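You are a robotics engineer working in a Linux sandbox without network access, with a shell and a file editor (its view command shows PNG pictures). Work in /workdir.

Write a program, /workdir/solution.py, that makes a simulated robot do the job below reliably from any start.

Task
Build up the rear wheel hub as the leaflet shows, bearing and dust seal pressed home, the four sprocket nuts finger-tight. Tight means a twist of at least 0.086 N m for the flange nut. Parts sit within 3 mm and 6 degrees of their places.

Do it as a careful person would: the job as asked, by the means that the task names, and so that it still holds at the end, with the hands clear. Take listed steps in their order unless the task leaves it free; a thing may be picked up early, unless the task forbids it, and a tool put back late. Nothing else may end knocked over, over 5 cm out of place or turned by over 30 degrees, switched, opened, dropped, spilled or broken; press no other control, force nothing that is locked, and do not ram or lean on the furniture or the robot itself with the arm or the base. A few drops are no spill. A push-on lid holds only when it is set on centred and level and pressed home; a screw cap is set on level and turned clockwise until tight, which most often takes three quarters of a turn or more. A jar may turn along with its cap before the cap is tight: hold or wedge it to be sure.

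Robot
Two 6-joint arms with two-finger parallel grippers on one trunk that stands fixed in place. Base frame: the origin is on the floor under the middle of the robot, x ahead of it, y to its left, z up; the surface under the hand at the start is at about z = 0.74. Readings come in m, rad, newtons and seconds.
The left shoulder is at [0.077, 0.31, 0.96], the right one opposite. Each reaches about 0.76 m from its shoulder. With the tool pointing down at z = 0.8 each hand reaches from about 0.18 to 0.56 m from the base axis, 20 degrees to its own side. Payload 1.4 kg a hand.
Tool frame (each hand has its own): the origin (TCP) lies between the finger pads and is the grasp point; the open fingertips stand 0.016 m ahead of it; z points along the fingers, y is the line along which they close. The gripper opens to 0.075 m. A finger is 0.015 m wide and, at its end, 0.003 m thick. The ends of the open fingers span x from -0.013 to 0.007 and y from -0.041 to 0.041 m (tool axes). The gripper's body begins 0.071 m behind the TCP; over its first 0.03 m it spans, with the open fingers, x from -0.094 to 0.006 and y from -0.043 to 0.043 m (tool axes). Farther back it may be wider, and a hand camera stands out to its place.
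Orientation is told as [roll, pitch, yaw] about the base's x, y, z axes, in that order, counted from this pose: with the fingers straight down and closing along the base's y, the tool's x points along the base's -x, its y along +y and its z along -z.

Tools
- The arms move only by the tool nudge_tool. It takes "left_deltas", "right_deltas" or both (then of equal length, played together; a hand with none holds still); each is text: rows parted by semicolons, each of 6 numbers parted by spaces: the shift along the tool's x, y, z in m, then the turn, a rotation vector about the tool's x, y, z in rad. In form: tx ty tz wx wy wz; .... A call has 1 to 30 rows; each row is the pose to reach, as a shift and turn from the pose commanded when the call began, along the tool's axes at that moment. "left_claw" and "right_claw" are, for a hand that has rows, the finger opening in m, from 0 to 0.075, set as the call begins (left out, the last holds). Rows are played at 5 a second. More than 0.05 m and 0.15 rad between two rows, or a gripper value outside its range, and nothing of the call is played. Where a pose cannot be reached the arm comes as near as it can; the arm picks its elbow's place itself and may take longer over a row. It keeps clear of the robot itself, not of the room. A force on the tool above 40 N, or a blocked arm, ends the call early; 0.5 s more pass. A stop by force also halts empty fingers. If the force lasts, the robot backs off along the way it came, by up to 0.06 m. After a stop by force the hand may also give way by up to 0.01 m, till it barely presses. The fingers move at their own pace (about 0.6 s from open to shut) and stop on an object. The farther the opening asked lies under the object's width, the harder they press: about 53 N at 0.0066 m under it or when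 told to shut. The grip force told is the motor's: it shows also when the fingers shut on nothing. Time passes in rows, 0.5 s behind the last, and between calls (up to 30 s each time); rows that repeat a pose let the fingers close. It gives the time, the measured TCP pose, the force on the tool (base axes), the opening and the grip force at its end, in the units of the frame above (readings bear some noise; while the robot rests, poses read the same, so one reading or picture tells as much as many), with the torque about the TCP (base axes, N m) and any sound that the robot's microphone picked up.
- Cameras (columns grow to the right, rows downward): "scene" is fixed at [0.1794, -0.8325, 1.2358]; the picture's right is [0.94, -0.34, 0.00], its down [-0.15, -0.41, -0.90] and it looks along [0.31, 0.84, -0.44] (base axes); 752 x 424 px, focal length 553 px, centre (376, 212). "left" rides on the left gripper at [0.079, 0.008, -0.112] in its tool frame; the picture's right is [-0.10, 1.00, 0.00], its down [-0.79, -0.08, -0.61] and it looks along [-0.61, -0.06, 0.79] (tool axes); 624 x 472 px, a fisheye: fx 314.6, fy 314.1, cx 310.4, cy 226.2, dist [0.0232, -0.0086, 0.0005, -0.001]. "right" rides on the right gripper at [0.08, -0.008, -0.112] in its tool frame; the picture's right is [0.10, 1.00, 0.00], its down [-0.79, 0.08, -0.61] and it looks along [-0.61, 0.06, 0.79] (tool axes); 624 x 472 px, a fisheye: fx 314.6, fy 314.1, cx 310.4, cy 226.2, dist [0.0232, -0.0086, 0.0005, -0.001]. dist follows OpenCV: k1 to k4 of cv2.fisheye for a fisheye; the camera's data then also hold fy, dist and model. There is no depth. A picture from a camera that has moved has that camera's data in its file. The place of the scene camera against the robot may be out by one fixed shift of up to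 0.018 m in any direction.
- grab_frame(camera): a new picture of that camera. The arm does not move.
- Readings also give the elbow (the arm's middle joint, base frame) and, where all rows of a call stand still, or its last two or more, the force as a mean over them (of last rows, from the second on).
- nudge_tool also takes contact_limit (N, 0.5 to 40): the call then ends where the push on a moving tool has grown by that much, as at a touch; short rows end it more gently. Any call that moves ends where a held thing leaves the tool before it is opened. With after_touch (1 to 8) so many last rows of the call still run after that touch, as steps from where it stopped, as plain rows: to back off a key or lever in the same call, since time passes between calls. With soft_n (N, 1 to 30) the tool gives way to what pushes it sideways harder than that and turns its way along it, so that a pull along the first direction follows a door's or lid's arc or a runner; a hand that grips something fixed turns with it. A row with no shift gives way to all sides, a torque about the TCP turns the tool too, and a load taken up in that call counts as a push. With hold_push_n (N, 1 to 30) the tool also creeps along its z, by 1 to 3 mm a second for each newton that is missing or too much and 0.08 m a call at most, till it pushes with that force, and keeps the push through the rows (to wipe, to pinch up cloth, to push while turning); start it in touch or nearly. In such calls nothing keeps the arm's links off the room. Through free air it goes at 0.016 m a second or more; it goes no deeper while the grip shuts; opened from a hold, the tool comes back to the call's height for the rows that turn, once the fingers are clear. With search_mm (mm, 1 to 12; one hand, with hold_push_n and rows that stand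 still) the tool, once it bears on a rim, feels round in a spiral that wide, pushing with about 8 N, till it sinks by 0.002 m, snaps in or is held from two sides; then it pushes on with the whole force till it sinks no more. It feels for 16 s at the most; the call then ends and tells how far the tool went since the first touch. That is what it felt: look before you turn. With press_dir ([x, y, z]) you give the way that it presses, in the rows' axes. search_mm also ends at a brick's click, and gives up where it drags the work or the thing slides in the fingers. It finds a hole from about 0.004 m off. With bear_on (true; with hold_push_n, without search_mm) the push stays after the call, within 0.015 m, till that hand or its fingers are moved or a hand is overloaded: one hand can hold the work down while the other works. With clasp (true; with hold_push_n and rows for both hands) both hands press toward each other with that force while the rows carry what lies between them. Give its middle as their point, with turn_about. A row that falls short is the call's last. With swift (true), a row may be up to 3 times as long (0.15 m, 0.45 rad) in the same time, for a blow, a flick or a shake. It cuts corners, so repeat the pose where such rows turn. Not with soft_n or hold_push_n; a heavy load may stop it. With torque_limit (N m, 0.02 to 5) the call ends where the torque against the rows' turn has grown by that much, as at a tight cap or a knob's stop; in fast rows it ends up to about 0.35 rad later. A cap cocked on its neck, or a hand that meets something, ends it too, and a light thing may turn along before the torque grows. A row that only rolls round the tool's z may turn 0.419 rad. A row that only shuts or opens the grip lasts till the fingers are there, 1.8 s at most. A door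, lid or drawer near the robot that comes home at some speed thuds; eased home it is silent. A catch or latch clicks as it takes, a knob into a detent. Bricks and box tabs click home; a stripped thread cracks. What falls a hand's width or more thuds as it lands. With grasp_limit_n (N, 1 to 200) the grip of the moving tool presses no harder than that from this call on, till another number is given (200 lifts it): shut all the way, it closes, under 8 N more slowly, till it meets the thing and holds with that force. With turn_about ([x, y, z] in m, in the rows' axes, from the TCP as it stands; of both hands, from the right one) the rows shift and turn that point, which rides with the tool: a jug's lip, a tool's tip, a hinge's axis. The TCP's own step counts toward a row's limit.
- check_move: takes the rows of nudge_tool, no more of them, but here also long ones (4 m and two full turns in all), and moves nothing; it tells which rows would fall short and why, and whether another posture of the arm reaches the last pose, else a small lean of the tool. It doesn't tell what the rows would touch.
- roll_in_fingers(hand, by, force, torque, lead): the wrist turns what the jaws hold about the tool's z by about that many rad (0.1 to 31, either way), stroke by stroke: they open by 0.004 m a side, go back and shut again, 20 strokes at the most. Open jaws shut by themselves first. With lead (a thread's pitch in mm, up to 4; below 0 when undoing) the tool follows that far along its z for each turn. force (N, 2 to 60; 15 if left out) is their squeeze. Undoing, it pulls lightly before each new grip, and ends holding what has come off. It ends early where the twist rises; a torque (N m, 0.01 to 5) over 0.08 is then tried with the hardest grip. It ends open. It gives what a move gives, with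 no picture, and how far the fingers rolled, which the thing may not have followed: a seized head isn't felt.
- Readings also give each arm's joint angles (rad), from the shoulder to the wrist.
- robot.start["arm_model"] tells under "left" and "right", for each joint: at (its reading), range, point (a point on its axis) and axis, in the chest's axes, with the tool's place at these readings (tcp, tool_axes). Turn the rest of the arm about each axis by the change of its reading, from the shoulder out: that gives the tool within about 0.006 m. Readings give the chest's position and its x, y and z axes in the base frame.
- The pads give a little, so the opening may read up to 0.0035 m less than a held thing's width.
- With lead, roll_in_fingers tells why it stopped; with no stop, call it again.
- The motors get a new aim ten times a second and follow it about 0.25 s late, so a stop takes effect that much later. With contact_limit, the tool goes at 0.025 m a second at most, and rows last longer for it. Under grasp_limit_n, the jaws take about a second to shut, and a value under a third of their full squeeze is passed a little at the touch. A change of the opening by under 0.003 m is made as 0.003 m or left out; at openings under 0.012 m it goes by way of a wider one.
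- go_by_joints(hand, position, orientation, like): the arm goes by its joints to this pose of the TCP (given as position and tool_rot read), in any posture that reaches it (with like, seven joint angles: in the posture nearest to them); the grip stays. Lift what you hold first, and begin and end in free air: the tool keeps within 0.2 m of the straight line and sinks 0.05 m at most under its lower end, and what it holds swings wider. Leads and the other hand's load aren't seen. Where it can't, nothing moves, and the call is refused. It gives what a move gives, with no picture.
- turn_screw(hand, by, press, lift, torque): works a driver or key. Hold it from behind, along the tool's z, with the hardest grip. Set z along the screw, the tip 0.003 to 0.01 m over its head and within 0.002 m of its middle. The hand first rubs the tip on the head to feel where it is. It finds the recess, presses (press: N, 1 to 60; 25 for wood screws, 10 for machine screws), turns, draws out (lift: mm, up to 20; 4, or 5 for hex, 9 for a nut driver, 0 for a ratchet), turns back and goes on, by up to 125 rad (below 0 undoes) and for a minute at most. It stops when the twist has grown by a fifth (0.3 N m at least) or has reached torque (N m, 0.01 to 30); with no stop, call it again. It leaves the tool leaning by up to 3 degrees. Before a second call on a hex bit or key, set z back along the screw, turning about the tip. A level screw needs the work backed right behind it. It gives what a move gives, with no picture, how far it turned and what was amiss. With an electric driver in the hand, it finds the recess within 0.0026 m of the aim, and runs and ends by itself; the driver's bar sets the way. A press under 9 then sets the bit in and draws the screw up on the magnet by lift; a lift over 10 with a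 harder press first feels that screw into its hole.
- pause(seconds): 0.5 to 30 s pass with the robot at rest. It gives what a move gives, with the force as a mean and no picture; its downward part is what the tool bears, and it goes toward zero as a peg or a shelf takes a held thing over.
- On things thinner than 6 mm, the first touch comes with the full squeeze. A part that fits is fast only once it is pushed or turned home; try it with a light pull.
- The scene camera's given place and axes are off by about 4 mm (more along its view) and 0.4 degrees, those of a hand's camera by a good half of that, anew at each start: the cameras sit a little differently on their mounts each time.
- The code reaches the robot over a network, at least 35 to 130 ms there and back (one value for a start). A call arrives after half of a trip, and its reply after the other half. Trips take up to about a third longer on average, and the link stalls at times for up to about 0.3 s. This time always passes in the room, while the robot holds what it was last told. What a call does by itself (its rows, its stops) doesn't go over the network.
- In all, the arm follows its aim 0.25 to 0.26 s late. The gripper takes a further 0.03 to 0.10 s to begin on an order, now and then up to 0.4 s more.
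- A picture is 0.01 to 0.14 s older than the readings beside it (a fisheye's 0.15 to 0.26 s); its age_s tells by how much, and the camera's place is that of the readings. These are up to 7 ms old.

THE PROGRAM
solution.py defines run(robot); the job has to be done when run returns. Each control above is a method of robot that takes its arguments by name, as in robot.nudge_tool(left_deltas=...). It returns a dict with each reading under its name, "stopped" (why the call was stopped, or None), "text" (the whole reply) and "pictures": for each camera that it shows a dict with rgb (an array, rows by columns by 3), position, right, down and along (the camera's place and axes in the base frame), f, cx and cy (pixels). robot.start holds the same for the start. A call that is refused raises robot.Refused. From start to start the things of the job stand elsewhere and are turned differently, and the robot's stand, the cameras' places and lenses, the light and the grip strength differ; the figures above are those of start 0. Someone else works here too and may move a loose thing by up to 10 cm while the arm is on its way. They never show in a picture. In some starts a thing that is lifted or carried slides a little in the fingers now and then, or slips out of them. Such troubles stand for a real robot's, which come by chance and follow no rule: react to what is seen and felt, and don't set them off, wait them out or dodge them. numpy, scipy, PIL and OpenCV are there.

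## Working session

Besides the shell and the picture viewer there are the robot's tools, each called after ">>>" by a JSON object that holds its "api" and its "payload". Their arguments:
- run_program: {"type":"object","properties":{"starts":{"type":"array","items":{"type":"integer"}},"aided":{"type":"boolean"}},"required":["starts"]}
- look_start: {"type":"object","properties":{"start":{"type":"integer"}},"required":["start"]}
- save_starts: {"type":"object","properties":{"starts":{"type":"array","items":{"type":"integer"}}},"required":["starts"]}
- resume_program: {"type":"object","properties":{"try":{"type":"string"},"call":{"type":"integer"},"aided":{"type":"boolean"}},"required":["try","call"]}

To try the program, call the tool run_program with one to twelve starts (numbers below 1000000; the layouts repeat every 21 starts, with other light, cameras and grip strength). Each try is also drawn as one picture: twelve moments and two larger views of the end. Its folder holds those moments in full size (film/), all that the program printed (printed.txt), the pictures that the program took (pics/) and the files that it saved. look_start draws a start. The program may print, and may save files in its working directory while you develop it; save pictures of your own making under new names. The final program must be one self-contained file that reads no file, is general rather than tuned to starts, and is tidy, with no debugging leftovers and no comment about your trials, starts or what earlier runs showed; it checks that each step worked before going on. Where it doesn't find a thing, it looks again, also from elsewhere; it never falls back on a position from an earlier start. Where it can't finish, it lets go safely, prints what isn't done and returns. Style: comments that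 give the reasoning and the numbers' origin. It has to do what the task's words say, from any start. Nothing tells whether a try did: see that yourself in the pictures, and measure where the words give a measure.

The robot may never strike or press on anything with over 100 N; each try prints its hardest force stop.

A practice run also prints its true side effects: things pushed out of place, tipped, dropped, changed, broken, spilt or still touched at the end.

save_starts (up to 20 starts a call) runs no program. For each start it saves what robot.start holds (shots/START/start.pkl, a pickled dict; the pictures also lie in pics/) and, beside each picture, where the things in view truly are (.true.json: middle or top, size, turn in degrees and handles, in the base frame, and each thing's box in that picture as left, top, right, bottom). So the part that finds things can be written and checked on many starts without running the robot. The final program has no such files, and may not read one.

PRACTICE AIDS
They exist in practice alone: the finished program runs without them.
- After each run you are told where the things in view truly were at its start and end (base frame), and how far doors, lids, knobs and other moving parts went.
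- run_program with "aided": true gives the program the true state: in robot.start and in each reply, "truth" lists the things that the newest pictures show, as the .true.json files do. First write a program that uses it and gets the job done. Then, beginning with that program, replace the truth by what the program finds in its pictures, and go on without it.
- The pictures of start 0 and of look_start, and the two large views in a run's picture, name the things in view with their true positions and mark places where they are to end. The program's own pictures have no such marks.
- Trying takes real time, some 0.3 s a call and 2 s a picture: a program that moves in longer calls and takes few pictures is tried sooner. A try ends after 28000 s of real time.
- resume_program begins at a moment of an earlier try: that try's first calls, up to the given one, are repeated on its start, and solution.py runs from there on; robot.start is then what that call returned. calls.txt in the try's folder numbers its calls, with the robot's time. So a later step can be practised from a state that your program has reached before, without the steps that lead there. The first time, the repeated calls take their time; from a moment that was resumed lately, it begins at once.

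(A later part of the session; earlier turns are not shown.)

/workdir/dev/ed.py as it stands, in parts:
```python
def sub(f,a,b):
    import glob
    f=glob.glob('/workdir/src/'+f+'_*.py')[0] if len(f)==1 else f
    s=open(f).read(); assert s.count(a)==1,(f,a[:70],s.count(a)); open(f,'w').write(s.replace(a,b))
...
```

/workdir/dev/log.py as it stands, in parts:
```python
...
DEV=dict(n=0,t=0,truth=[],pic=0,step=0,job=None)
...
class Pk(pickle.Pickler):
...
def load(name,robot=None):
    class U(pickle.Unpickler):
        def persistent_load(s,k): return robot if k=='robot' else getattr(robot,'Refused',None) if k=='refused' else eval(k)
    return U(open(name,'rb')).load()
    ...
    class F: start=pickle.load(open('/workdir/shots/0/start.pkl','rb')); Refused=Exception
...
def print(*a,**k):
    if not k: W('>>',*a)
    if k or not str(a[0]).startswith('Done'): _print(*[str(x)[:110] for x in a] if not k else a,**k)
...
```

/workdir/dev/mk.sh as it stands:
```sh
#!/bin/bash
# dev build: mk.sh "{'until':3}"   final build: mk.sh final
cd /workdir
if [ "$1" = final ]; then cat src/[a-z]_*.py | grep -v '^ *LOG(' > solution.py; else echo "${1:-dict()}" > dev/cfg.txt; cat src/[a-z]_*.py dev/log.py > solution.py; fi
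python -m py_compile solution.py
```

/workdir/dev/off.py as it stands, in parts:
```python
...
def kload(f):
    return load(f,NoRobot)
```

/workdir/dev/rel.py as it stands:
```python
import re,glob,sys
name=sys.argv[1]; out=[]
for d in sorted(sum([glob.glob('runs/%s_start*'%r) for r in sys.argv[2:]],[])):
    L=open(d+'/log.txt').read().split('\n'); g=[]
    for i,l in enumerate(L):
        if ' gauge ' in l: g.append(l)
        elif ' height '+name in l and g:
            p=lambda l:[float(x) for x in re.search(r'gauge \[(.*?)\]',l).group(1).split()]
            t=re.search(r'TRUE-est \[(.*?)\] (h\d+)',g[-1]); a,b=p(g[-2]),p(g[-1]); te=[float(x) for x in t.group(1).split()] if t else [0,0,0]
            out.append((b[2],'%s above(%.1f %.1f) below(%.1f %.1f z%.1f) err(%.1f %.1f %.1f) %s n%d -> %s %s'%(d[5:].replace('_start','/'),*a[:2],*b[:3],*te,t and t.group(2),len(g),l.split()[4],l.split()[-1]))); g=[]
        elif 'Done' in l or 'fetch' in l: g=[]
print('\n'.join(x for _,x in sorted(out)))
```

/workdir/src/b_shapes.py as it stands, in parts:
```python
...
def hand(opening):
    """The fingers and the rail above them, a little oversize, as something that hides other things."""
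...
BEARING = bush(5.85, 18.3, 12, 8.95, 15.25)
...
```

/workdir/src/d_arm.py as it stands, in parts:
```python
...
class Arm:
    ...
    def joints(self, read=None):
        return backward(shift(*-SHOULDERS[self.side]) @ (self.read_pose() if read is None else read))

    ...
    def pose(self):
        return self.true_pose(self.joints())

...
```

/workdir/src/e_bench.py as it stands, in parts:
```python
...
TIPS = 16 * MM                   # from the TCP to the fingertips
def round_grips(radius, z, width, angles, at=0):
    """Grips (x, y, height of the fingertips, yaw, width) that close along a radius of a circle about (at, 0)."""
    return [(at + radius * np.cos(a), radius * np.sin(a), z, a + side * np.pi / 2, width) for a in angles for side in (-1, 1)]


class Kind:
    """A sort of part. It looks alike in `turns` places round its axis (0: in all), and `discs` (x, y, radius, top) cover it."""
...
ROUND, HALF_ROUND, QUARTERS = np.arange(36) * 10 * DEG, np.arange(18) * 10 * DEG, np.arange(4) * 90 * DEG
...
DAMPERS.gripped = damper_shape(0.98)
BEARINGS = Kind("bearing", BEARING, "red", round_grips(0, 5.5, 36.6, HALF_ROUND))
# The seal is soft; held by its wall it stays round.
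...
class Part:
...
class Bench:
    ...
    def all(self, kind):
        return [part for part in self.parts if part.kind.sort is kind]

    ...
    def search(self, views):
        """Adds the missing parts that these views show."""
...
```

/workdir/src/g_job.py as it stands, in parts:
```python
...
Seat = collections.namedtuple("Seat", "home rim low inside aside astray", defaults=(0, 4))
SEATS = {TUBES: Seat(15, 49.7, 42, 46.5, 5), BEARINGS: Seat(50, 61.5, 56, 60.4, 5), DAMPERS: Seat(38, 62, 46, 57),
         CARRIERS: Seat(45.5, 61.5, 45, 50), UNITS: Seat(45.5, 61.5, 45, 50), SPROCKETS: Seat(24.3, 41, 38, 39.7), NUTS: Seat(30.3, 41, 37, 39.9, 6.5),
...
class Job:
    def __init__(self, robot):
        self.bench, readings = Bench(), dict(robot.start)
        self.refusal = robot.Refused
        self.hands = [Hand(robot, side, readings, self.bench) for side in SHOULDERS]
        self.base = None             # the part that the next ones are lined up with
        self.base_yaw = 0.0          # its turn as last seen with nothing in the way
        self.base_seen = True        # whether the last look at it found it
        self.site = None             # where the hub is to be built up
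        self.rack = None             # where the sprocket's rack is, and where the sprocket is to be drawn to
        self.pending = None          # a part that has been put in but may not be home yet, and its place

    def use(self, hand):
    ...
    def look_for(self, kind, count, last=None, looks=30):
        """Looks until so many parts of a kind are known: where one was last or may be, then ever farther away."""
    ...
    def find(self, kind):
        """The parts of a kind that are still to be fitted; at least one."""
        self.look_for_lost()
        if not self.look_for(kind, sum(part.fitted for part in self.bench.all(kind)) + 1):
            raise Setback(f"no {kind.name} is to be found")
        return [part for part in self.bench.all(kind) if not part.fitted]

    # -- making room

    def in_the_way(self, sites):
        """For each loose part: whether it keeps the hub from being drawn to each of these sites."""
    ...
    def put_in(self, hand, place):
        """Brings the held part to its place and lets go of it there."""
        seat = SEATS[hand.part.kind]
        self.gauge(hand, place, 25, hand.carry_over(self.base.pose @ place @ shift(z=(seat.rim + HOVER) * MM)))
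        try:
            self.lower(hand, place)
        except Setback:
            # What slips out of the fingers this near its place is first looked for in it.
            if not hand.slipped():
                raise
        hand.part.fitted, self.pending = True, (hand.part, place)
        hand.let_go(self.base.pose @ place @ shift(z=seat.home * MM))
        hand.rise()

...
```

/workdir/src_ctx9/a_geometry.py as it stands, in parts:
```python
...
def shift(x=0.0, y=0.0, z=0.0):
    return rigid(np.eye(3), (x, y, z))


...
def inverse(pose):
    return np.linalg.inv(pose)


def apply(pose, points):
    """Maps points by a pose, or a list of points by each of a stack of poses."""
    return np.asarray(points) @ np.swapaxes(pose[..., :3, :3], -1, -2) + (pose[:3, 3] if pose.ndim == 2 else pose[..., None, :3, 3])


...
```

```bash
cd /workdir; grep -n "" runs/053_start71/log.txt | sed -n '/CHECKPOINT 3/,$p' | cut -c1-170 | head -90
```

```text
48:#127 t250 CHECKPOINT 3
49:#131 t261 find bearing [ 0.7 -0.6] ['bearing', 'nut']
50:#133 t264 find bearing [ 0.55 -0.6 ] ['bearing', 'nut']
51:#136 t271 find bearing [0.7  0.52] ['bearing', 'nut']
52:#139 t278 find bearing [ 0.4 -0.6] ['bearing']
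53:#141 t282 find bearing [ 0.7  -0.44] ['bearing']
54:#144 t289 find bearing [0.7  0.36] ['bearing']
55:#146 t293 find bearing [0.55 0.52] ['bearing']
56:#149 t299 find bearing [ 0.55 -0.44] ['bearing']
57:#152 t305 find bearing [0.4  0.52] ['bearing']
58:#154 t310 find bearing [0.7 0.2] ['bearing']
59:#157 t316 find bearing [ 0.4  -0.44] ['bearing']
60:#160 t324 find bearing [0.7  0.04] ['bearing']
61:#163 t334 find bearing [ 0.7  -0.28] ['bearing']
62:#166 t342 find bearing [0.55 0.2 ] ['bearing']
63:#169 t350 sight nut m 0.54 moved [0.2 -0.8 -0.1 0.0 0.0 -2.6] z -0.1
64:#169 t350 find bearing [ 0.55 -0.28] ['bearing']
65:#171 t353 find bearing [ 0.7  -0.12] ['bearing']
66:#174 t361 find bearing [0.4 0.2] ['bearing']
67:#176 t364 find bearing [0.343 0.367] []
68:#176 t364 fetch bearing left lean 0.00 cost 0.10 [341.6 364.8] -> [373.0 -46.1]
69:#185 t381 sight bearing m 0.59 moved [-0.1 0.0 1.5 0.0 0.0 -0.0] z 1.5
70:#185 t381 miss [0.0 0.1 -0.4 -0.0 -0.1 -0.1]
71:#187 t383 grip w35.1 m 0.58 off [-0.1 -0.2 0.7 0.3 -0.7 -0.1]
72:#191 t392   held m 0.50 slid [-0.8 0.2 -0.4 0.0 0.1 -0.0]
73:#191 t392 gauge [-1.1 -1.3 72.6 0.0 0.1 0.0] m 0.50 0.73 w34.7 TRUE-est [-2.5 0.4 1.4] h14
74:#193 t394   held m 0.51 slid [-0.0 -0.1 0.0 -0.1 -0.1 0.0]
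75:#193 t394 gauge [-1.7 3.8 67.3 -0.1 0.2 -0.4] m 0.51 0.73 w34.7 TRUE-est [-2.3 1.7 -1.3] h15
76:#196 t397   held m 0.50 slid [0.0 0.1 0.0 0.0 -0.0 0.0]
77:#196 t397 gauge [-1.9 4.7 60.5 -0.1 -0.1 -0.3] m 0.50 0.71 w34.7 TRUE-est [-1.6 0.8 1.5] h14
78:#196 t397 touch -1.036
79:#198 t400 gauge [0.7 0.9 67.4 0.1 -0.1 -0.1] m 0.57 0.72 w34.7 TRUE-est [-1.1 0.4 0.6] h14
80:#200 t402 gauge [0.5 -0.6 68.2 0.4 -1.0 -0.2] m 0.56 0.72 w34.7 TRUE-est [-1.2 0.7 -0.2] h15
81:#202 t404 gauge [0.1 0.7 69.2 0.2 -0.9 -0.0] m 0.65 0.72 w34.7 TRUE-est [-1.5 0.4 0.8] h13
82:#205 t408 gauge [1.6 0.8 59.3 0.4 -1.5 -0.1] m 0.67 0.72 w34.7 TRUE-est [-0.8 0.0 0.7] h13
83:#210 t415 height bearing 6.4 tilt 1.6 m 0.39 TRUE-est [-1.3 -0.0 -6.4] h25
84:#213 t420 height bearing 7.9 tilt 1.9 m 0.45 TRUE-est [-1.3 -0.0 -7.9] h25
85:#218 t429 press 4 False [-0.2 -0.0 2.5 -0.4 -0.1 -0.1]
86:#219 t430 press 10 False [-1.1 -0.3 1.2 -0.2 0.1 -0.1]
87:#220 t432 press 14 False [-1.4 -0.2 0.2 -0.1 0.2 -0.1]
88:#221 t433 press 18 False [-1.4 0.2 -0.7 -0.1 0.2 -0.1]
89:#222 t434 press 22 False [-1.6 0.1 -1.4 -0.2 0.1 -0.1]
90:#223 t435 press 26 False [-2.3 1.6 -3.2 0.1 0.2 -0.1]
91:#224 t436 press 30 False [-2.6 2.0 -4.5 0.0 -0.0 -0.1]
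92:#225 t438   said: stopped in row 3 (left hand): the arm was blocked (hand on something outside); the commanded pose is now the measured one
93:#225 t438 press 34 False [-1.5 6.7 3.6 1.0 -1.0 -0.1]
94:#227 t439 tips 2.128
95:#233 t446 height bearing 6.5 tilt 6.5 m 0.63 TRUE-est [-0.9 1.1 -5.5] h24
96:#237 t453 press 4 False [-1.1 -1.5 4.0 -0.3 -0.1 -0.0]
97:#238 t454 press 10 False [-1.8 -2.4 2.7 -0.6 -0.2 -0.0]
98:#239 t456 press 14 False [-2.5 -2.9 1.9 -0.6 -0.1 -0.1]
99:#240 t457 press 18 False [-3.3 -3.4 1.1 -0.7 -0.0 -0.3]
100:#241 t458 press 22 False [-3.1 -3.3 0.4 -0.6 0.1 -0.3]
101:#242 t459 press 26 False [-2.8 -3.0 -0.3 -0.6 0.1 -0.1]
102:#243 t460 press 30 False [-4.0 -0.8 -4.6 0.1 0.6 -0.0]
103:#244 t462   said: stopped in row 4 (left hand): the arm was blocked (hand on something outside); the commanded pose is now the measured one
104:#244 t462 press 34 False [-3.3 3.3 6.6 1.3 -0.4 0.0]
105:#246 t463 tips 4.104
106:#252 t470 height bearing 6.4 tilt 6.4 m 0.66 TRUE-est [-1.0 0.1 -4.4] h22
107:#257 t478 press 4 False [-0.6 -0.9 4.0 -0.1 0.1 0.0]
108:#258 t479 press 10 False [-1.9 -1.5 2.7 -0.2 0.3 -0.1]
109:#259 t480 press 14 False [-1.9 -1.9 2.2 -0.2 0.3 -0.1]
110:#260 t481 press 18 False [-2.5 -2.2 1.1 -0.0 0.5 -0.0]
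111:#261 t483 press 22 False [-2.7 -2.3 0.4 -0.1 0.4 -0.0]
112:#262 t484 press 26 False [-3.4 -1.6 -0.9 0.1 0.5 -0.0]
113:#263 t485 press 30 False [-4.2 -0.9 -3.3 0.3 0.5 -0.0]
114:#264 t486   said: stopped in row 4 (left hand): the arm was blocked (hand on something outside); the commanded pose is now the measured one
115:#264 t486 press 34 False [-2.8 4.4 6.3 1.9 -0.5 0.0]
116:#266 t488 tips 3.942
117:#272 t494 height bearing 5.8 tilt 4.9 m 0.60 TRUE-est [-0.6 -0.1 -3.8] h22
118:#272 t494 >> Setback: the bearing doesn't sit right, and has to come out again
119:#273 t497 fetch bearing right lean 0.00 cost 0.01 [373.7 -44.8] -> [374.2 -44.9]
120:#281 t512 sight bearing m 0.50 moved [-1.5 -0.2 -0.0 0.0 0.0 1.9] z 56.7
121:#283 t515 sight bearing m 0.36 moved [0.0 0.0 -0.0 0.0 0.0 -0.0] z 56.7
122:#285 t517 sight bearing m 0.37 moved [0.0 0.0 -0.0 0.0 0.0 -0.0] z 56.7
123:#285 t517 miss [-0.6 -0.9 -1.1 -0.1 0.3 0.0]
124:#286 t519 >> Setback: the grip on the bearing is 46.9 mm wide
125:#291 t525 find bearing [ 0.372 -0.045] ['bearing']
126:#293 t527 find bearing [ 0.4  -0.12] ['bearing']
127:#296 t536 find bearing [0.4  0.04] ['bearing']
128:#299 t545 find bearing [ 0.55 -0.12] ['bearing']
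129:#302 t554 find bearing [0.55 0.04] ['bearing']
130:#305 t563 find bearing [ 0.4  -0.28] ['bearing']
131:#307 t567 find bearing [ 0.7 -0.6] ['bearing']
132:#309 t569 find bearing [ 0.55 -0.6 ] ['bearing']
133:#312 t576 find bearing [0.7  0.52] ['bearing']
134:#315 t583 find bearing [ 0.4 -0.6] ['bearing']
135:#317 t587 find bearing [ 0.7  -0.44] ['bearing']
136:#320 t595 find bearing [0.7  0.36] ['bearing']
137:#322 t598 find bearing [0.55 0.52] ['bearing']
```

```bash
cd /workdir; cat dev/off.py | head -30; cat > dev/tipz.py <<'E'
import sys,glob,re
exec(open('dev/off.py').read())
out=[]
for d in sorted(sum([glob.glob('runs/%s_start*'%r) for r in sys.argv[1:]],[])):
    L=open(d+'/log.txt').read().split('\n'); g=None
    for l in L:
        if ' gauge ' in l: g=l
        elif ' height bearing' in l and g:
            n=int(g.split()[0][1:]); 
            try: S=kload(d+'/k/%04d_gauge.pkl'%n)
            except Exception as e: print(d,e); break
            B=inverse(S['base'].pose); T=B@S['view'].tool; F=B@S['fit'].pose
            te=re.search(r'TRUE-est \[(.*?)\]',g)
            out.append((F[2,3],'%s foot %.1f tips %.1f lean %.2f tilt %.1f err %s -> %s %s'%(d[5:],F[2,3]*1e3,apply(T,(0,0,TIPS))[2]*1e3,np.arccos(-T[2,2]),np.degrees(np.arccos(F[2,2])),te and te.group(1),l.split()[4],l.split()[-1]))); break
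print('\n'.join(x for _,x in sorted(out)))
E
python dev/tipz.py 041 045 053
```

```text
import sys,glob,pickle,time; sys.path.insert(0,'/workdir/dev')
exec(''.join(open(f).read() for f in sorted(glob.glob('/workdir/src/[a-z]_*.py'))))
np.set_printoptions(precision=4,suppress=True,linewidth=200)
class FakeArm:
    def __init__(s,cam,tool,side): s.cam,s.tool,s.side=cam,tool,side
    def true_pose(s,q): return s.tool
    def mount(s): return inverse(s.tool)@s.cam
def mkview(l,raw=False):
    cam,tool=l['raw'] if raw else (l['camera'],l['tool'])
    return View(dict(rgb=l['rgb'],f=l['focal'][0],fy=l['focal'][1],cx=l['centre'][0],cy=l['centre'][1],dist=l['bend'][:4][::-1]),FakeArm(cam,tool,l['side']),None,l['opening'])
def sheet(ims,cols,name='/workdir/v/m.png',size=None):
    if size: ims=[cv2.resize(i,(size,size*i.shape[0]//i.shape[1]),interpolation=cv2.INTER_AREA) for i in ims]
    while len(ims)%cols: ims.append(ims[0]*0)
    cv2.imwrite(name,np.vstack([np.hstack(ims[i:i+cols]) for i in range(0,len(ims),cols)]))
SURV=[0,1,2,3,4,5,6,7,8,9,13,19]
def surv(i): return pickle.load(open(f'/workdir/runs/028_start{i}/survey.pkl','rb'))
def truth_pose(t):
    T=upright((*t['centre'][:2],t['foot_top_z'][0]),t['yaw']*DEG)
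    return T
_x=open('/workdir/dev/xlib.py').read(); exec(_x[_x.index('def draw('):_x.index('def look_pose')])
import json
def loadpic(f):
    p={k:(np.array(v) if isinstance(v,list) else v) for k,v in json.load(open(f[:-4]+'.json')).items()}; p['rgb']=cv2.imread(f)[...,::-1].copy(); return p
def alltruth(i):
    out=[]
    for f in glob.glob(f'/workdir/shots/{i}/pics/*.true.json'):
        for t in json.load(open(f))['things']:
            if not any(t['name']==o['name'] and t['centre']==o['centre'] for o in out): out.append(t)
    return out
def rawarms(i):
045_start43 foot 56.5 tips 62.6 lean 0.03 tilt 0.1 err -0.0 -0.3 0.5 -> 0.3 h12
041_start33 foot 56.6 tips 62.6 lean 0.02 tilt 0.4 err -0.2 0.5 0.4 -> 1.0 h12
041_start24 foot 56.7 tips 64.8 lean 0.31 tilt 0.1 err -0.2 -0.2 0.3 -> 0.6 h12
045_start61 foot 57.1 tips 63.3 lean 0.02 tilt 0.1 err 0.9 0.1 -0.1 -> 1.6 h12
045_start87 foot 57.2 tips 65.4 lean 0.34 tilt 0.6 err 0.7 -0.2 0.8 -> 1.7 h12
053_start74 foot 57.6 tips 62.9 lean 0.03 tilt 0.4 err -0.2 0.0 0.4 -> 1.0 h12
041_start30 foot 57.6 tips 62.9 lean 0.02 tilt 0.2 err -0.3 -0.1 0.4 -> 1.1 h12
045_start46 foot 57.6 tips 62.9 lean 0.02 tilt 0.6 err -0.2 0.1 0.4 -> 0.9 h12
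053_start70 foot 57.8 tips 63.2 lean 0.03 tilt 0.3 err 0.8 -0.1 0.2 -> 1.9 h12
041_start34 foot 57.8 tips 66.7 lean 0.32 tilt 0.4 err 0.5 -0.0 0.2 -> 1.7 h12
045_start60 foot 57.9 tips 62.9 lean 0.02 tilt 0.3 err -0.2 -0.3 0.1 -> 1.5 h12
045_start58 foot 58.0 tips 62.5 lean 0.03 tilt 0.2 err -0.1 -0.2 -0.0 -> 0.6 h12
053_start80 foot 58.1 tips 65.5 lean 0.36 tilt 0.4 err -0.9 1.0 0.9 -> 0.5 h12
053_start78 foot 58.1 tips 62.8 lean 0.03 tilt 0.5 err -0.3 0.1 -0.1 -> 0.8 h12
053_start72 foot 58.2 tips 63.4 lean 0.02 tilt 0.1 err -0.5 0.1 -0.2 -> 1.2 h12
045_start44 foot 58.2 tips 64.7 lean 0.26 tilt 0.2 err -0.1 -0.0 -0.2 -> 1.5 h12
045_start56 foot 58.2 tips 63.0 lean 0.03 tilt 0.1 err 0.6 0.0 -0.2 -> 1.1 h12
045_start42 foot 58.2 tips 63.1 lean 0.03 tilt 0.3 err 0.4 0.9 -0.2 -> 1.4 h12
053_start73 foot 58.2 tips 63.2 lean 0.02 tilt 0.5 err -0.4 -0.1 -0.2 -> 0.3 h12
045_start57 foot 58.5 tips 62.5 lean 0.02 tilt 0.4 err -0.1 0.9 0.5 -> 1.3 h12
041_start38 foot 58.6 tips 65.2 lean 0.32 tilt 0.2 err -0.9 0.1 0.4 -> 1.1 h12
041_start32 foot 58.7 tips 62.8 lean 0.01 tilt 0.4 err 0.0 0.3 0.3 -> 2.2 h12
041_start26 foot 58.7 tips 62.7 lean 0.03 tilt 0.1 err 0.1 0.4 0.3 -> 2.0 h12
041_start28 foot 58.8 tips 62.9 lean 0.03 tilt 0.0 err -0.1 0.1 0.2 -> 0.7 h12
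045_start52 foot 58.9 tips 62.8 lean 0.02 tilt 0.2 err -0.1 0.0 0.1 -> 1.0 h12
045_start48 foot 58.9 tips 63.4 lean 0.04 tilt 0.4 err -0.0 1.1 0.1 -> 0.6 h12
053_start68 foot 59.2 tips 62.7 lean 0.03 tilt 0.3 err 0.3 1.0 -0.2 -> 1.5 h12
053_start108 foot 59.2 tips 67.6 lean 0.33 tilt 0.3 err -0.1 -0.3 -0.2 -> 5.9 h19
053_start76 foot 59.3 tips 67.3 lean 0.33 tilt 0.5 err -0.1 -0.3 -0.3 -> 1.7 h12
053_start71 foot 59.3 tips 63.3 lean 0.03 tilt 1.5 err -0.8 0.0 0.7 -> 6.4 h25
041_start37 foot 59.6 tips 62.8 lean 0.03 tilt 0.3 err -0.1 -0.3 0.4 -> 12.3 h21
041_start29 foot 59.7 tips 63.1 lean 0.02 tilt 0.3 err 0.1 -0.4 0.3 -> 5.0 h17
053_start63 foot 59.8 tips 63.6 lean 0.04 tilt 0.3 err 0.6 -0.4 0.2 -> 1.0 h12
053_start75 foot 60.2 tips 64.6 lean 0.04 tilt 0.2 err -0.2 0.5 -0.2 -> 6.1 h21
```

```bash
cd /workdir; for k in tube collar seal; do echo == $k; python dev/rel.py $k 045 053 | awk '{print}' | cut -c1-120; done; cat dev/y7.py | head -30
```

```text
== tube
045/52 above(0.3 0.3) below(-0.1 -1.4 z35.4) err(0.9 -0.9 0.6) h34 n7 -> 1.0 h34
053/71 above(0.5 -0.0) below(0.2 0.9 z36.6) err(-1.2 0.1 0.4) h34 n6 -> 2.9 h34
045/42 above(-0.5 -0.3) below(0.6 0.7 z37.3) err(-0.8 0.6 0.7) h34 n6 -> 1.8 h34
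045/61 above(-0.7 0.0) below(-0.6 -0.1 z38.3) err(0.3 0.5 -0.3) h35 n8 -> 0.4 h34
045/46 above(-0.5 -0.1) below(-0.3 0.5 z38.5) err(-0.7 -0.4 0.5) h34 n5 -> -0.8 h34
045/60 above(-0.0 0.2) below(0.3 0.1 z38.5) err(0.7 -0.5 -0.5) h35 n15 -> 2.9 h34
045/58 above(0.4 -0.4) below(0.8 -0.5 z38.8) err(0.1 -0.2 0.2) h35 n10 -> 2.9 h34
053/68 above(-0.1 -0.0) below(-0.0 0.1 z39.0) err(-0.0 0.9 -0.0) h35 n5 -> 3.7 h34
045/48 above(-0.1 -0.2) below(0.6 0.4 z39.2) err(-0.6 0.6 -0.2) h35 n5 -> 1.8 h34
053/108 above(-0.3 -0.4) below(0.1 -0.0 z39.3) err(-0.0 -0.0 -0.3) h35 n5 -> 1.8 h34
053/70 above(-0.0 0.0) below(-0.6 0.1 z39.3) err(0.1 -0.6 -0.3) h35 n6 -> 0.9 h34
053/76 above(0.6 0.2) below(-0.6 -0.5 z39.5) err(-0.0 -0.8 0.5) h34 n6 -> -0.1 h34
053/74 above(0.4 0.4) below(-0.4 0.1 z39.7) err(-0.7 -0.8 0.3) h35 n5 -> 0.1 h34
045/87 above(-0.5 0.1) below(0.1 -0.6 z39.8) err(0.3 -0.5 0.2) h35 n7 -> 33.0 h34
045/43 above(-0.2 -0.4) below(0.3 -0.3 z39.9) err(-0.9 0.6 0.1) h35 n6 -> 2.6 h34
045/56 above(0.2 -0.2) below(-0.5 0.4 z39.9) err(0.6 0.0 0.1) h35 n6 -> 0.8 h34
053/73 above(-0.6 0.1) below(0.8 0.0 z39.9) err(-0.1 0.3 0.1) h35 n6 -> 3.7 h34
053/78 above(0.0 1.1) below(-0.1 0.3 z40.4) err(-0.8 -0.1 -0.4) h35 n10 -> 2.1 h34
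053/80 above(0.1 0.2) below(0.8 0.4 z40.4) err(-0.8 0.6 -0.4) h35 n5 -> 1.4 h34
045/44 above(-0.4 -0.4) below(-0.1 -0.1 z40.9) err(-0.8 0.4 0.1) h34 n8 -> -1.1 h34
053/75 above(-0.6 0.1) below(1.3 -0.0 z41.3) err(-0.3 0.4 -0.3) h35 n10 -> 3.5 h34
053/72 above(-0.5 -0.3) below(0.3 -0.8 z41.7) err(0.6 -0.6 0.3) h34 n8 -> 2.9 h34
053/63 above(0.7 -0.1) below(0.1 0.1 z42.4) err(-0.4 0.2 0.6) h35 n8 -> 1.2 h34
045/57 above(0.7 0.5) below(0.1 -0.6 z42.5) err(-0.5 1.1 0.5) h34 n8 -> 2.2 h34
== collar
053/108 above(0.4 -0.1) below(-0.9 0.1 z27.8) err(-1.6 -0.9 2.2) h22 n5 -> -0.6 h22
053/68 above(0.3 -0.2) below(1.6 0.7 z27.8) err(-0.3 -0.8 2.2) h23 n10 -> -0.2 h22
053/74 above(0.2 0.1) below(-1.5 1.3 z27.8) err(0.3 1.0 2.2) h23 n14 -> 0.8 h22
045/57 above(0.3 0.2) below(0.2 0.1 z27.9) err(-0.3 1.1 2.1) h22 n5 -> 0.1 h22
045/43 above(0.3 0.6) below(0.1 -0.3 z28.0) err(0.0 1.2 2.0) h22 n6 -> -0.2 h22
045/56 above(-0.2 0.4) below(-0.2 -0.8 z28.0) err(-0.8 1.5 2.0) h23 n8 -> -0.2 h22
045/87 above(-0.1 0.6) below(0.8 0.3 z28.1) err(-1.7 -0.7 1.9) h22 n6 -> 0.1 h22
053/73 above(0.3 0.5) below(0.5 -1.0 z28.1) err(0.7 -0.7 1.8) h23 n8 -> 1.8 h22
053/78 above(0.4 -0.4) below(0.9 -0.2 z28.1) err(-0.5 0.6 1.9) h23 n8 -> 1.0 h22
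045/52 above(-0.1 0.5) below(0.0 0.9 z28.2) err(-1.2 -0.2 1.8) h22 n6 -> -0.1 h22
045/61 above(0.4 -0.6) below(1.0 -0.1 z28.2) err(-0.6 -0.5 1.7) h23 n9 -> -0.2 h22
053/63 above(-0.2 0.2) below(0.5 0.1 z28.2) err(-1.5 0.3 1.8) h22 n6 -> 0.2 h22
045/44 above(0.2 0.3) below(0.0 0.6 z28.3) err(0.1 -0.3 1.7) h22 n7 -> -0.9 h22
045/46 above(-0.6 -0.3) below(0.4 0.8 z28.3) err(-0.7 0.1 1.7) h22 n7 -> 1.4 h22
045/58 above(-0.4 -0.3) below(-0.1 -0.8 z28.4) err(-0.7 -0.1 1.6) h22 n8 -> 1.8 h22
053/70 above(0.1 -0.1) below(0.7 -0.3 z28.5) err(-0.2 0.9 1.5) h23 n8 -> 1.5 h22
053/76 above(0.1 -0.2) below(0.5 -0.0 z28.5) err(-1.0 0.6 1.5) h22 n7 -> 0.2 h22
045/48 above(0.1 -0.3) below(1.1 -0.0 z28.6) err(-0.8 0.5 1.4) h22 n6 -> 1.2 h22
053/75 above(-0.4 0.4) below(0.7 -1.1 z28.6) err(0.4 0.7 2.4) h22 n8 -> 4.1 h22
053/80 above(-0.0 0.1) below(1.9 0.2 z28.6) err(-0.2 0.3 1.4) h22 n15 -> -0.9 h22
045/60 above(0.1 0.2) below(0.5 0.6 z28.9) err(0.2 1.7 2.1) h23 n12 -> 0.5 h22
053/72 above(0.5 0.1) below(2.6 -0.6 z30.9) err(-0.3 0.5 2.1) h23 n25 -> 0.8 h22
== seal
053/70 above(0.7 -0.0) below(0.6 -0.1 z34.8) err(-0.5 0.6 0.2) h9 n7 -> 2.0 h8
053/74 above(-0.1 0.6) below(-0.1 0.3 z35.0) err(0.0 1.1 0.0) h9 n4 -> 2.0 h8
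045/46 above(0.2 0.0) below(0.3 0.1 z35.1) err(-1.0 0.5 -0.1) h9 n4 -> 3.1 h8
053/108 above(-0.0 0.1) below(-0.3 -0.5 z35.4) err(-0.5 -0.7 -0.4) h9 n3 -> 4.4 h8
045/56 above(-0.2 -0.0) below(-0.3 0.4 z35.8) err(-1.3 0.9 0.2) h9 n3 -> 2.1 h8
045/52 above(0.2 0.4) below(0.0 -0.6 z35.9) err(-0.4 -0.2 0.1) h10 n4 -> 2.2 h8
045/61 above(0.4 0.3) below(0.5 0.7 z35.9) err(-0.7 0.2 1.1) h8 n4 -> 3.6 h8
053/80 above(-0.3 0.4) below(0.6 -0.3 z35.9) err(-0.7 0.2 1.1) h9 n4 -> 3.3 h8
053/78 above(-0.7 0.3) below(0.9 0.9 z36.2) err(-1.3 1.0 1.8) h8 n5 -> 2.6 h8
045/48 above(0.5 -0.4) below(0.4 -0.3 z36.3) err(-0.2 1.1 0.7) h9 n4 -> 4.1 h8
053/63 above(-0.4 0.7) below(-0.5 -0.9 z36.3) err(-1.5 -0.2 -0.3) h9 n7 -> 2.9 h8
045/58 above(0.1 -0.4) below(-0.3 0.4 z36.4) err(-0.9 -0.7 -0.4) h9 n3 -> 3.6 h8
053/76 above(-0.1 -0.7) below(-0.6 -0.3 z36.4) err(-0.6 0.6 0.6) h9 n5 -> 3.9 h8
045/42 above(-0.9 -0.3) below(0.9 0.1 z36.5) err(0.2 0.8 0.5) h9 n8 -> 2.2 h8
045/87 above(-0.3 -0.2) below(-0.5 -0.3 z36.5) err(-1.6 -0.3 0.5) h9 n7 -> 3.4 h8
053/73 above(-0.1 -0.3) below(-0.6 -0.3 z36.5) err(0.3 -0.8 0.6) h9 n5 -> 5.3 h8
045/57 above(-0.5 -0.2) below(-0.9 0.4 z36.7) err(-1.5 1.3 1.3) h8 n4 -> 2.0 h8
045/43 above(0.2 0.5) below(0.3 0.6 z36.8) err(-0.6 0.2 0.2) h9 n6 -> 4.0 h8
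045/44 above(0.1 0.4) below(-0.4 -0.0 z36.9) err(0.5 0.1 0.1) h8 n4 -> 2.7 h8
053/75 above(0.2 -0.2) below(0.7 1.8 z37.1) err(0.7 1.3 0.9) h8 n13 -> 3.8 h8
045/60 above(0.1 -0.3) below(-0.5 0.6 z37.2) err(-0.6 1.2 -0.2) h10 n3 -> 5.5 h8
053/68 above(-0.2 -0.4) below(-0.3 0.6 z37.2) err(-0.2 -1.1 -0.2) h9 n4 -> 2.5 h8
053/72 above(0.1 0.4) below(0.6 0.6 z38.1) err(0.4 -1.0 -2.1) h9 n3 -> 3.7 h8
try:
    B=job.bench; hub=B.all(HUBS)[0]; bea=B.all(BEARINGS)[0]
    for p in B.parts: p.fast=p.fitted
    bea.fast=False
    for h in job.hands: h.hear=B.hear
    def tr(*names): return [(t['name'][:5],t['centre'],t['yaw']) for t in DEV['truth'] if any(n in t['name'] for n in names)]
    def ck(n):
        r=job.hands[0].readings; r.pop('pictures',None); dump('ck%d.pkl'%n,dict(job=job,n=DEV['n'],step=n)); W('CHECKPOINT',n)
    def mend(tag):
        print(tag,'POP' if not bea.fast else 'quiet')
        if not bea.fast:
            ok=job.persevere(job.secure_bearing); W('secured',ok,tr('carrier')); assert ok
    mend('start'); ck(21)
    def at(hand,lean):
        poses=np.array([shift(z=35.5*MM)@spin@tool_pose((0,0,0),0,lean)@shift(x=-5.5*MM*(lean>0),z=-TIPS) for spin in ALL_TURNS])
        J=hand.solve(job.base.pose@poses); pose=poses[(abs(J[:,4:]).sum(1)+9*(hand.slack(job.base.pose@poses)<0)).argmin()]
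        job.visit(hand,pose,SHUT); P=job.base.pose@pose
        hand.travel(shift(z=.015)@P,.028,rest=0); return P
    def off(hand): hand.bear(2); hand.bear(0); hand.rise()
    hand=job.hands[1]
    for lean in (0,.17,0,.17):
        P=at(hand,lean)
        for f in (6,10,14,18,22,22):
            hand.arrive(shift(z=5*MM)@P); j=hand.solve(P); aim=j+hand.give(j,-f*UP)
            s=hand.play(hand.rows_to(aim,.049)+[aim]*2); W('knock',lean,f,len(hand.rows_to(j,.049)),bea.fast,six(offset(P,hand.pose())))
            hand.bear(2)
            if s or not bea.fast: break
        off(hand); mend('lean %.2f knock %d'%(lean,f))
    ck(22)
except Exception: _print(traceback.format_exc()[-700:]); W(traceback.format_exc())
```

```bash
cd /workdir; cat dev/ed.py; cat > /tmp/e.py <<'E'
exec(open('/workdir/dev/ed.py').read())
sub('e','''BEARINGS = Kind("bearing", BEARING, "red", round_grips(0, 5.5, 36.6, HALF_ROUND))''','''# The bearing is taken high up. Let go less than 3 mm deep in its seat, it may tip and jam.
BEARINGS = Kind("bearing", BEARING, "red", round_grips(0, 7.3, 36.6, HALF_ROUND))''')
sub('g','BEARINGS: Seat(50, 61.5, 56, 60.4, 5)','BEARINGS: Seat(50, 61.5, 52, 58.6, 5)')
sub('g','''        self.pending = None          # a part that has been put in but may not be home yet, and its place
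''','''        self.latest = None, None     # the part that was last put in, and its place
        self.pending = None          # the same, as long as it may not be home yet
''')
sub('g','''        if not self.look_for(kind, sum(part.fitted for part in self.bench.all(kind)) + 1):
            raise Setback''','''        if not self.look_for(kind, sum(part.fitted for part in self.bench.all(kind)) + 1):
            part, _ = self.latest
            if part and part.kind is kind and part not in self.bench.parts:
                # What is nowhere on the bench may after all still be where it was put.
                part.fitted, self.pending = True, self.latest
                self.bench.parts.append(part)
            raise Setback''')
sub('g','''        hand.part.fitted, self.pending = True, (hand.part, place)
''','''        hand.part.fitted = True
        self.pending = self.latest = hand.part, place
''')
E
python /tmp/e.py; python - <<'E'
import sys; sys.argv=['x']
exec(open('/workdir/dev/off.py').read())
S=load('/workdir/runs/053_start71/ck03.pkl'); J=S['job']
print([(p.kind.name,p.pose[:2,3].round(3)) for p in J.bench.parts]); print(J.base.pose)
E
sed -n '268,276p' runs/053_start71/calls.txt | cut -c1-150
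```

```text
def sub(f,a,b):
    import glob
    f=glob.glob('/workdir/src/'+f+'_*.py')[0] if len(f)==1 else f
    s=open(f).read(); assert s.count(a)==1,(f,a[:70],s.count(a)); open(f,'w').write(s.replace(a,b))
def between(f,a,b,new):
    import glob
    f=glob.glob('/workdir/src/'+f+'_*.py')[0] if len(f)==1 else f
    s=open(f).read(); assert s.count(a)==1,(f,a[:70],s.count(a)); i=s.index(a); j=s.index(b,i+1) if b else len(s); open(f,'w').write(s[:i]+new+s[j:])
[('sprocket', array([ 0.611, -0.181])), ('damper', array([0.604, 0.015])), ('damper', array([0.404, 0.267])), ('damper', array([0.435, 0.406])), ('damper', array([0.52 , 0.299])), ('seal', array([0.564, 0.116])), ('collar', array([0.615, 0.22 ])), ('nut', array([0.533, 0.03 ])), ('nut', array([ 0.586, -0.31 ])), ('nut', array([ 0.339, -0.385])), ('carrier', array([ 0.421, -0.3  ])), ('hub', array([ 0.373, -0.046])), ('tube', array([ 0.373, -0.046]))]
[[ 0.97   0.243  0.     0.373]
 [-0.243  0.97  -0.001 -0.046]
 [-0.     0.001  1.     0.741]
 [ 0.     0.     0.     1.   ]]
268 491.0 s nudge_tool
269 491.8 s go_by_joints
270 492.6 s nudge_tool
271 494.4 s nudge_tool
272 494.4 s grab_frame
273 496.6 s nudge_tool
274 497.5 s nudge_tool
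275 502.7 s nudge_tool
276 507.5 s nudge_tool
```

```bash
cd /workdir; cat > dev/fix71.py <<'E'
for h in job.hands:
    h.readings.update(robot.start); h.aim=h.joints(); h.adrift=True; h.hear=job.bench.hear
b=Part(BEARINGS,job.base.pose@shift(z=.056)); b.fitted=True; job.bench.parts.append(b); job.pending=job.latest=(b,np.eye(4)); DEV['n']=271
E
dev/mk.sh "dict(until=4,resume='/workdir/runs/053_start71/ck03.pkl',fix=open('/workdir/dev/fix71.py').read())"
```

```text
(no output)
```

>>> {"api": "resume_program", "payload": {"try": "053_start71", "call": 271, "aided": true}}

```text
start 71: the program ran to its end; ended at 1227 s after 458 calls; force stops 1, the hardest at 40 N; side effects: none; picture: runs/054_start71/film.png
truly, at the start (base frame, m): rear wheel hub middle [0.408, 0.049, 0.771], turned 76.0 degrees; black distance tube middle [0.423, 0.185, 0.757], turned 95.0 degrees; rubber damper middle [0.599, 0.015, 0.751], turned 154.0 degrees; rubber damper middle [0.515, 0.296, 0.751], turned -38.0 degrees; rubber damper middle [0.401, 0.263, 0.751], turned -138.0 degrees; rubber damper middle [0.432, 0.401, 0.751], turned 84.0 degrees; sprocket carrier middle [0.405, -0.147, 0.761], turned -116.0 degrees; chain sprocket middle [0.607, -0.18, 0.752], turned -76.0 degrees; silver axle collar middle [0.609, 0.217, 0.751], turned -43.0 degrees; wheel bearing middle [0.339, 0.361, 0.746], turned 94.0 degrees; green dust seal middle [0.559, 0.115, 0.744], turned -140.0 degrees; flange nut middle [0.581, -0.308, 0.746], turned 69.0 degrees; flange nut middle [0.337, -0.383, 0.746], turned 22.0 degrees; flange nut middle [0.529, 0.03, 0.746], turned -83.0 degrees; flange nut middle [0.515, -0.316, 0.746], turned -1.0 degrees
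truly, at the end (base frame, m): rear wheel hub middle [0.369, -0.044, 0.771], turned 74.0 degrees; black distance tube middle [0.37, -0.045, 0.772], turned 97.0 degrees; rubber damper middle [0.599, 0.015, 0.751], turned 154.0 degrees; rubber damper middle [0.515, 0.296, 0.751], turned -38.0 degrees; rubber damper middle [0.401, 0.263, 0.751], turned -138.0 degrees; rubber damper middle [0.432, 0.401, 0.751], turned 84.0 degrees; sprocket carrier middle [0.419, -0.298, 0.761], turned 180.0 degrees; chain sprocket middle [0.607, -0.18, 0.752], turned -76.0 degrees; silver axle collar middle [0.609, 0.217, 0.751], turned -43.0 degrees; wheel bearing middle [0.369, -0.045, 0.803], turned 114.0 degrees; green dust seal middle [0.559, 0.115, 0.744], turned -140.0 degrees; flange nut middle [0.581, -0.308, 0.746], turned 69.0 degrees; flange nut middle [0.337, -0.383, 0.746], turned 22.0 degrees; flange nut middle [0.529, 0.03, 0.746], turned -83.0 degrees; flange nut middle [0.515, -0.316, 0.746], turned -1.0 degrees
Setback: the bearing doesn't sit right, and has to come out again
Setback: the grip on the bearing is 46.9 mm wide
Setback: no bearing is to be found
Setback: the bearing doesn't sit right, and has to come out again
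Setback: the grip on the bearing is 0.0 mm wide
Setback: no bearing is to be found
Setback: the bearing doesn't sit right, and has to come out again
ALL DONE t=1227
```

```bash
cd /workdir; grep -v " find \| press \|patch" runs/054_start71/log.txt | cut -c1-150; ls runs/054_start71/d | tr '\n' ' '
```

```text
#277 t499 height bearing 6.3 tilt 6.3 m 0.64 TRUE-est [-1.0 0.1 -4.3] h22
#288 t516   said: stopped in row 4 (left hand): the arm was blocked (hand on something outside); the commanded pose is now the measured one
#290 t517 tips 2.68
#296 t523 height bearing 6.3 tilt 6.9 m 0.64 TRUE-est [-1.1 0.2 -3.3] h20
#307 t539   said: stopped in row 4 (left hand): the arm was blocked (hand on something outside); the commanded pose is now the measured one
#309 t540 tips 4.024
#315 t547 height bearing 6.1 tilt 6.1 m 0.66 TRUE-est [-0.9 0.1 -4.1] h21
#326 t563   said: stopped in row 3 (left hand): the arm was blocked (hand on something outside); the commanded pose is now the measured one
#328 t564 tips 3.783
#334 t570 height bearing 6.1 tilt 6.0 m 0.65 TRUE-est [-0.7 0.0 -5.1] h23
#334 t570 >> Setback: the bearing doesn't sit right, and has to come out again
#334 t570 fetch bearing right lean 0.00 cost 0.02 [372.5 -45.5] -> [372.9 -45.5]
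#341 t587 sight bearing m 0.49 moved [-0.4 -0.1 0.1 0.0 0.0 3.3] z 56.9
#343 t589 sight bearing m 0.36 moved [0.0 0.0 0.1 0.0 0.0 0.0] z 56.9
#345 t591 sight bearing m 0.34 moved [0.0 0.0 0.1 0.0 0.0 0.0] z 56.9
#345 t591 miss [0.1 0.3 0.6 -0.1 0.1 0.1]
#346 t593 >> Setback: the grip on the bearing is 46.9 mm wide
#405 t729 sight nut m 0.51 moved [0.0 -0.6 -0.0 0.0 0.0 -0.0] z -0.0
#425 t768 >> Setback: no bearing is to be found
#427 t772   base m 0.78 [-0.6 -0.5 0.3 -0.2 0.1 -1.5]
#427 t772 height bearing 6.3 tilt 8.7 m 0.63 TRUE-est [-0.6 -0.0 -5.3] h23
#440 t789   said: stopped in row 3 (right hand): the arm was blocked (hand on something outside); the commanded pose is now the measured one
#442 t790 tips 3.329
#448 t797 height bearing 6.9 tilt 7.0 m 0.59 TRUE-est [-0.4 0.1 -4.9] h21
#460 t813   said: stopped in row 3 (right hand): the force on the tool passed its limit at 40 N (the readings are from after the stop); the commanded 
#462 t814 tips -0.3346
#468 t821 height bearing 6.6 tilt 6.5 m 0.61 TRUE-est [-1.4 -0.2 -3.6] h20
#481 t839   said: stopped in row 3 (right hand): the arm was blocked (hand on something outside); the commanded pose is now the measured one
#483 t840 tips -1.148
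#489 t847 height bearing 6.7 tilt 5.8 m 0.46 TRUE-est [-1.5 1.2 -5.7] h23
#489 t847 >> Setback: the bearing doesn't sit right, and has to come out again
#490 t849 fetch bearing right lean 0.00 cost 0.03 [372.5 -45.7] -> [372.3 -45.5]
#497 t856 sight bearing m 0.48 moved [-0.2 0.6 -0.5 0.0 0.0 3.4] z 57.5
#499 t859 sight bearing m 0.45 moved [-0.9 1.0 -0.0 0.0 0.0 0.3] z 58.0
#501 t861 sight bearing m 0.37 moved [0.0 0.0 -0.0 0.0 0.0 0.0] z 58.0
#501 t861 miss [-0.1 0.6 0.9 -0.2 -0.1 -0.2]
#502 t862   said: stopped in row 3 (right hand): the held thing left the tool; the commanded pose is now the measured one
#503 t864 >> Setback: the grip on the bearing is 0.0 mm wide
#563 t1000 sight nut m 0.51 moved [0.0 -0.0 -0.2 0.0 0.0 -0.3] z -0.2
#576 t1024 sight damper m 0.85 moved [1.8 1.5 -1.3 0.0 0.0 0.3] z -1.3
#583 t1039 >> Setback: no bearing is to be found
#585 t1043 height bearing 6.6 tilt 8.4 m 0.59 TRUE-est [-1.7 0.0 -5.6] h23
#597 t1060   said: stopped in row 3 (right hand): the arm was blocked (hand on something outside); the commanded pose is now the measured one
#599 t1061 tips 3.183
#605 t1067 height bearing 6.8 tilt 7.7 m 0.59 TRUE-est [-1.6 0.1 -4.8] h21
#618 t1085   said: stopped in row 3 (right hand): the arm was blocked (hand on something outside); the commanded pose is now the measured one
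#620 t1086 tips 3.268
#626 t1093 height bearing 6.7 tilt 7.1 m 0.59 TRUE-est [-1.5 -0.1 -4.7] h21
#639 t1110   said: stopped in row 3 (right hand): the arm was blocked (hand on something outside); the commanded pose is now the measured one
#641 t1112 tips 3.65
#647 t1118 height bearing 6.9 tilt 7.0 m 0.61 TRUE-est [-1.4 0.0 -4.9] h21
#647 t1118 >> Setback: the bearing doesn't sit right, and has to come out again
#648 t1120 fetch bearing left lean 0.00 cost 0.04 [371.9 -46.0] -> [371.7 -45.8]
#656 t1136 sight bearing m 0.46 moved [-1.3 4.0 0.7 0.0 0.0 -1.6] z 58.8
#658 t1139 sight bearing m 0.48 moved [0.5 0.2 1.0 0.0 0.0 -2.9] z 59.1
#660 t1141 sight bearing m 0.47 moved [-0.5 0.2 0.0 0.0 0.0 -0.3] z 58.1
#660 t1141 miss [-1.5 -0.9 1.9 -0.2 -0.2 -0.5]
#662 t1143 sight bearing m 0.51 moved [-0.2 0.3 0.1 0.0 0.0 0.4] z 58.2
#662 t1143 miss [-1.2 0.2 1.6 -0.2 0.0 0.4]
#664 t1145 sight bearing m 0.52 moved [0.2 -0.2 0.0 0.0 0.0 -0.2] z 58.1
#664 t1145 miss [0.2 -0.8 3.1 -0.2 -0.3 0.1]
#666 t1147 sight bearing m 0.52 moved [0.4 0.4 -0.3 0.0 0.0 0.3] z 57.8
#666 t1147 miss [0.1 -0.2 0.7 -0.1 -0.0 0.3]
#668 t1150 grip w35.8 m 0.48 off [0.5 -0.5 0.9 0.3 -0.5 0.2]
#672 t1155   held m 0.49 slid [-0.0 -0.0 0.0 -0.1 -0.3 -0.0]
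#672 t1155 gauge [0.4 -0.3 71.5 0.3 -0.2 -0.2] m 0.49 0.73 w35.8 TRUE-est [2.4 -0.2 -6.5] h24
#674 t1157   held m 0.48 slid [0.0 0.1 -0.0 0.1 -0.1 -0.0]
#674 t1157 gauge [2.6 5.1 65.0 0.6 -0.1 -0.0] m 0.48 0.72 w35.8 TRUE-est [3.3 0.0 -6.0] h23
#677 t1160   held m 0.50 slid [0.0 -0.0 0.0 0.0 -0.1 0.0]
#677 t1160 gauge [3.5 3.0 63.9 0.0 0.1 -0.2] m 0.50 0.72 w35.7 TRUE-est [2.5 0.6 -5.9] h23
#677 t1160 touch 2.411
#679 t1162   held m 0.47 slid [-0.1 -0.1 -0.0 -0.1 -0.2 0.0]
#679 t1162 gauge [1.8 0.1 65.8 -0.2 -0.2 0.1] m 0.47 0.71 w35.8 TRUE-est [1.4 0.8 -3.8] h23
#681 t1165   held m 0.47 slid [0.1 0.1 0.1 0.1 -0.3 0.1]
#681 t1165 gauge [0.1 0.3 65.6 -0.0 -0.3 -0.3] m 0.47 0.73 w35.8 TRUE-est [1.0 0.2 -3.6] h23
#684 t1168   held m 0.50 slid [-0.0 0.1 0.0 0.1 -0.2 -0.0]
#684 t1168 gauge [-0.0 -0.1 57.1 0.1 -0.2 -0.3] m 0.50 0.71 w35.7 TRUE-est [2.0 1.1 -4.1] h24
#689 t1174 height bearing 2.4 tilt 3.8 m 0.54 TRUE-est [-0.1 1.1 -5.4] h31
#701 t1190   said: stopped in row 4 (left hand): the arm was blocked (hand on something outside); the commanded pose is now the measured one
#703 t1191 tips 6.846
#708 t1197 height bearing 0.8 tilt 1.5 m 0.53 TRUE-est [-0.1 0.1 -3.8] h31
#720 t1213   said: stopped in row 1 (left hand): the arm was blocked (hand on something outside); the commanded pose is now the measured one
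#722 t1214 tips 7.845
#728 t1221 height bearing 2.2 tilt 3.0 m 0.54 TRUE-est [-0.1 -0.6 -5.2] h31
#728 t1221 >> Done: bearing
#728 t1221 CHECKPOINT 4
#729 t1227 >> ALL DONE t=1227
0277_height.jpg 0296_height.jpg 0315_height.jpg 0334_height.jpg 0341_sight.jpg 0343_sight.jpg 0345_sight.jpg 0359_sight.jpg 0362_sight.jpg 0365_sight.jpg 0377_sight.jpg 0385_sight.jpg 0388_sight.jpg 0390_sight.jpg 0393_sight.jpg 0396_sight.jpg 0399_sight.jpg 0402_sight.jpg 0405_sight.jpg 0410_sight.jpg 0412_sight.jpg 0414_sight.jpg 0418_sight.jpg 0421_sight.jpg 0425_sight.jpg 0427_base.jpg 0427_height.jpg 0448_height.jpg 0468_height.jpg 0489_height.jpg 0497_sight.jpg 0499_sight.jpg 0501_sight.jpg 0517_sight.jpg 0520_sight.jpg 0523_sight.jpg 0535_sight.jpg 0543_sight.jpg 0546_sight.jpg 0548_sight.jpg 0551_sight.jpg 0554_sight.jpg 0557_sight.jpg 0560_sight.jpg 0563_sight.jpg 0568_sight.jpg 0570_sight.jpg 0572_sight.jpg 0576_sight.jpg 0579_sight.jpg 0583_sight.jpg 0585_height.jpg 0605_height.jpg 0626_height.jpg 0647_height.jpg 0656_sight.jpg 0658_sight.jpg 0660_sight.jpg 0662_sight.jpg 0664_sight.jpg 0666_sight.jpg 0668_grip.jpg 0672_gauge.jpg 0672_held.jpg 0674_gauge.jpg 0674_held.jpg 0677_gauge.jpg 0677_held.jpg 0679_gauge.jpg 0679_held.jpg 0681_gauge.jpg 0681_held.jpg 0684_gauge.jpg 0684_held.jpg 0689_height.jpg 0708_height.jpg 0728_height.jpg 
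```

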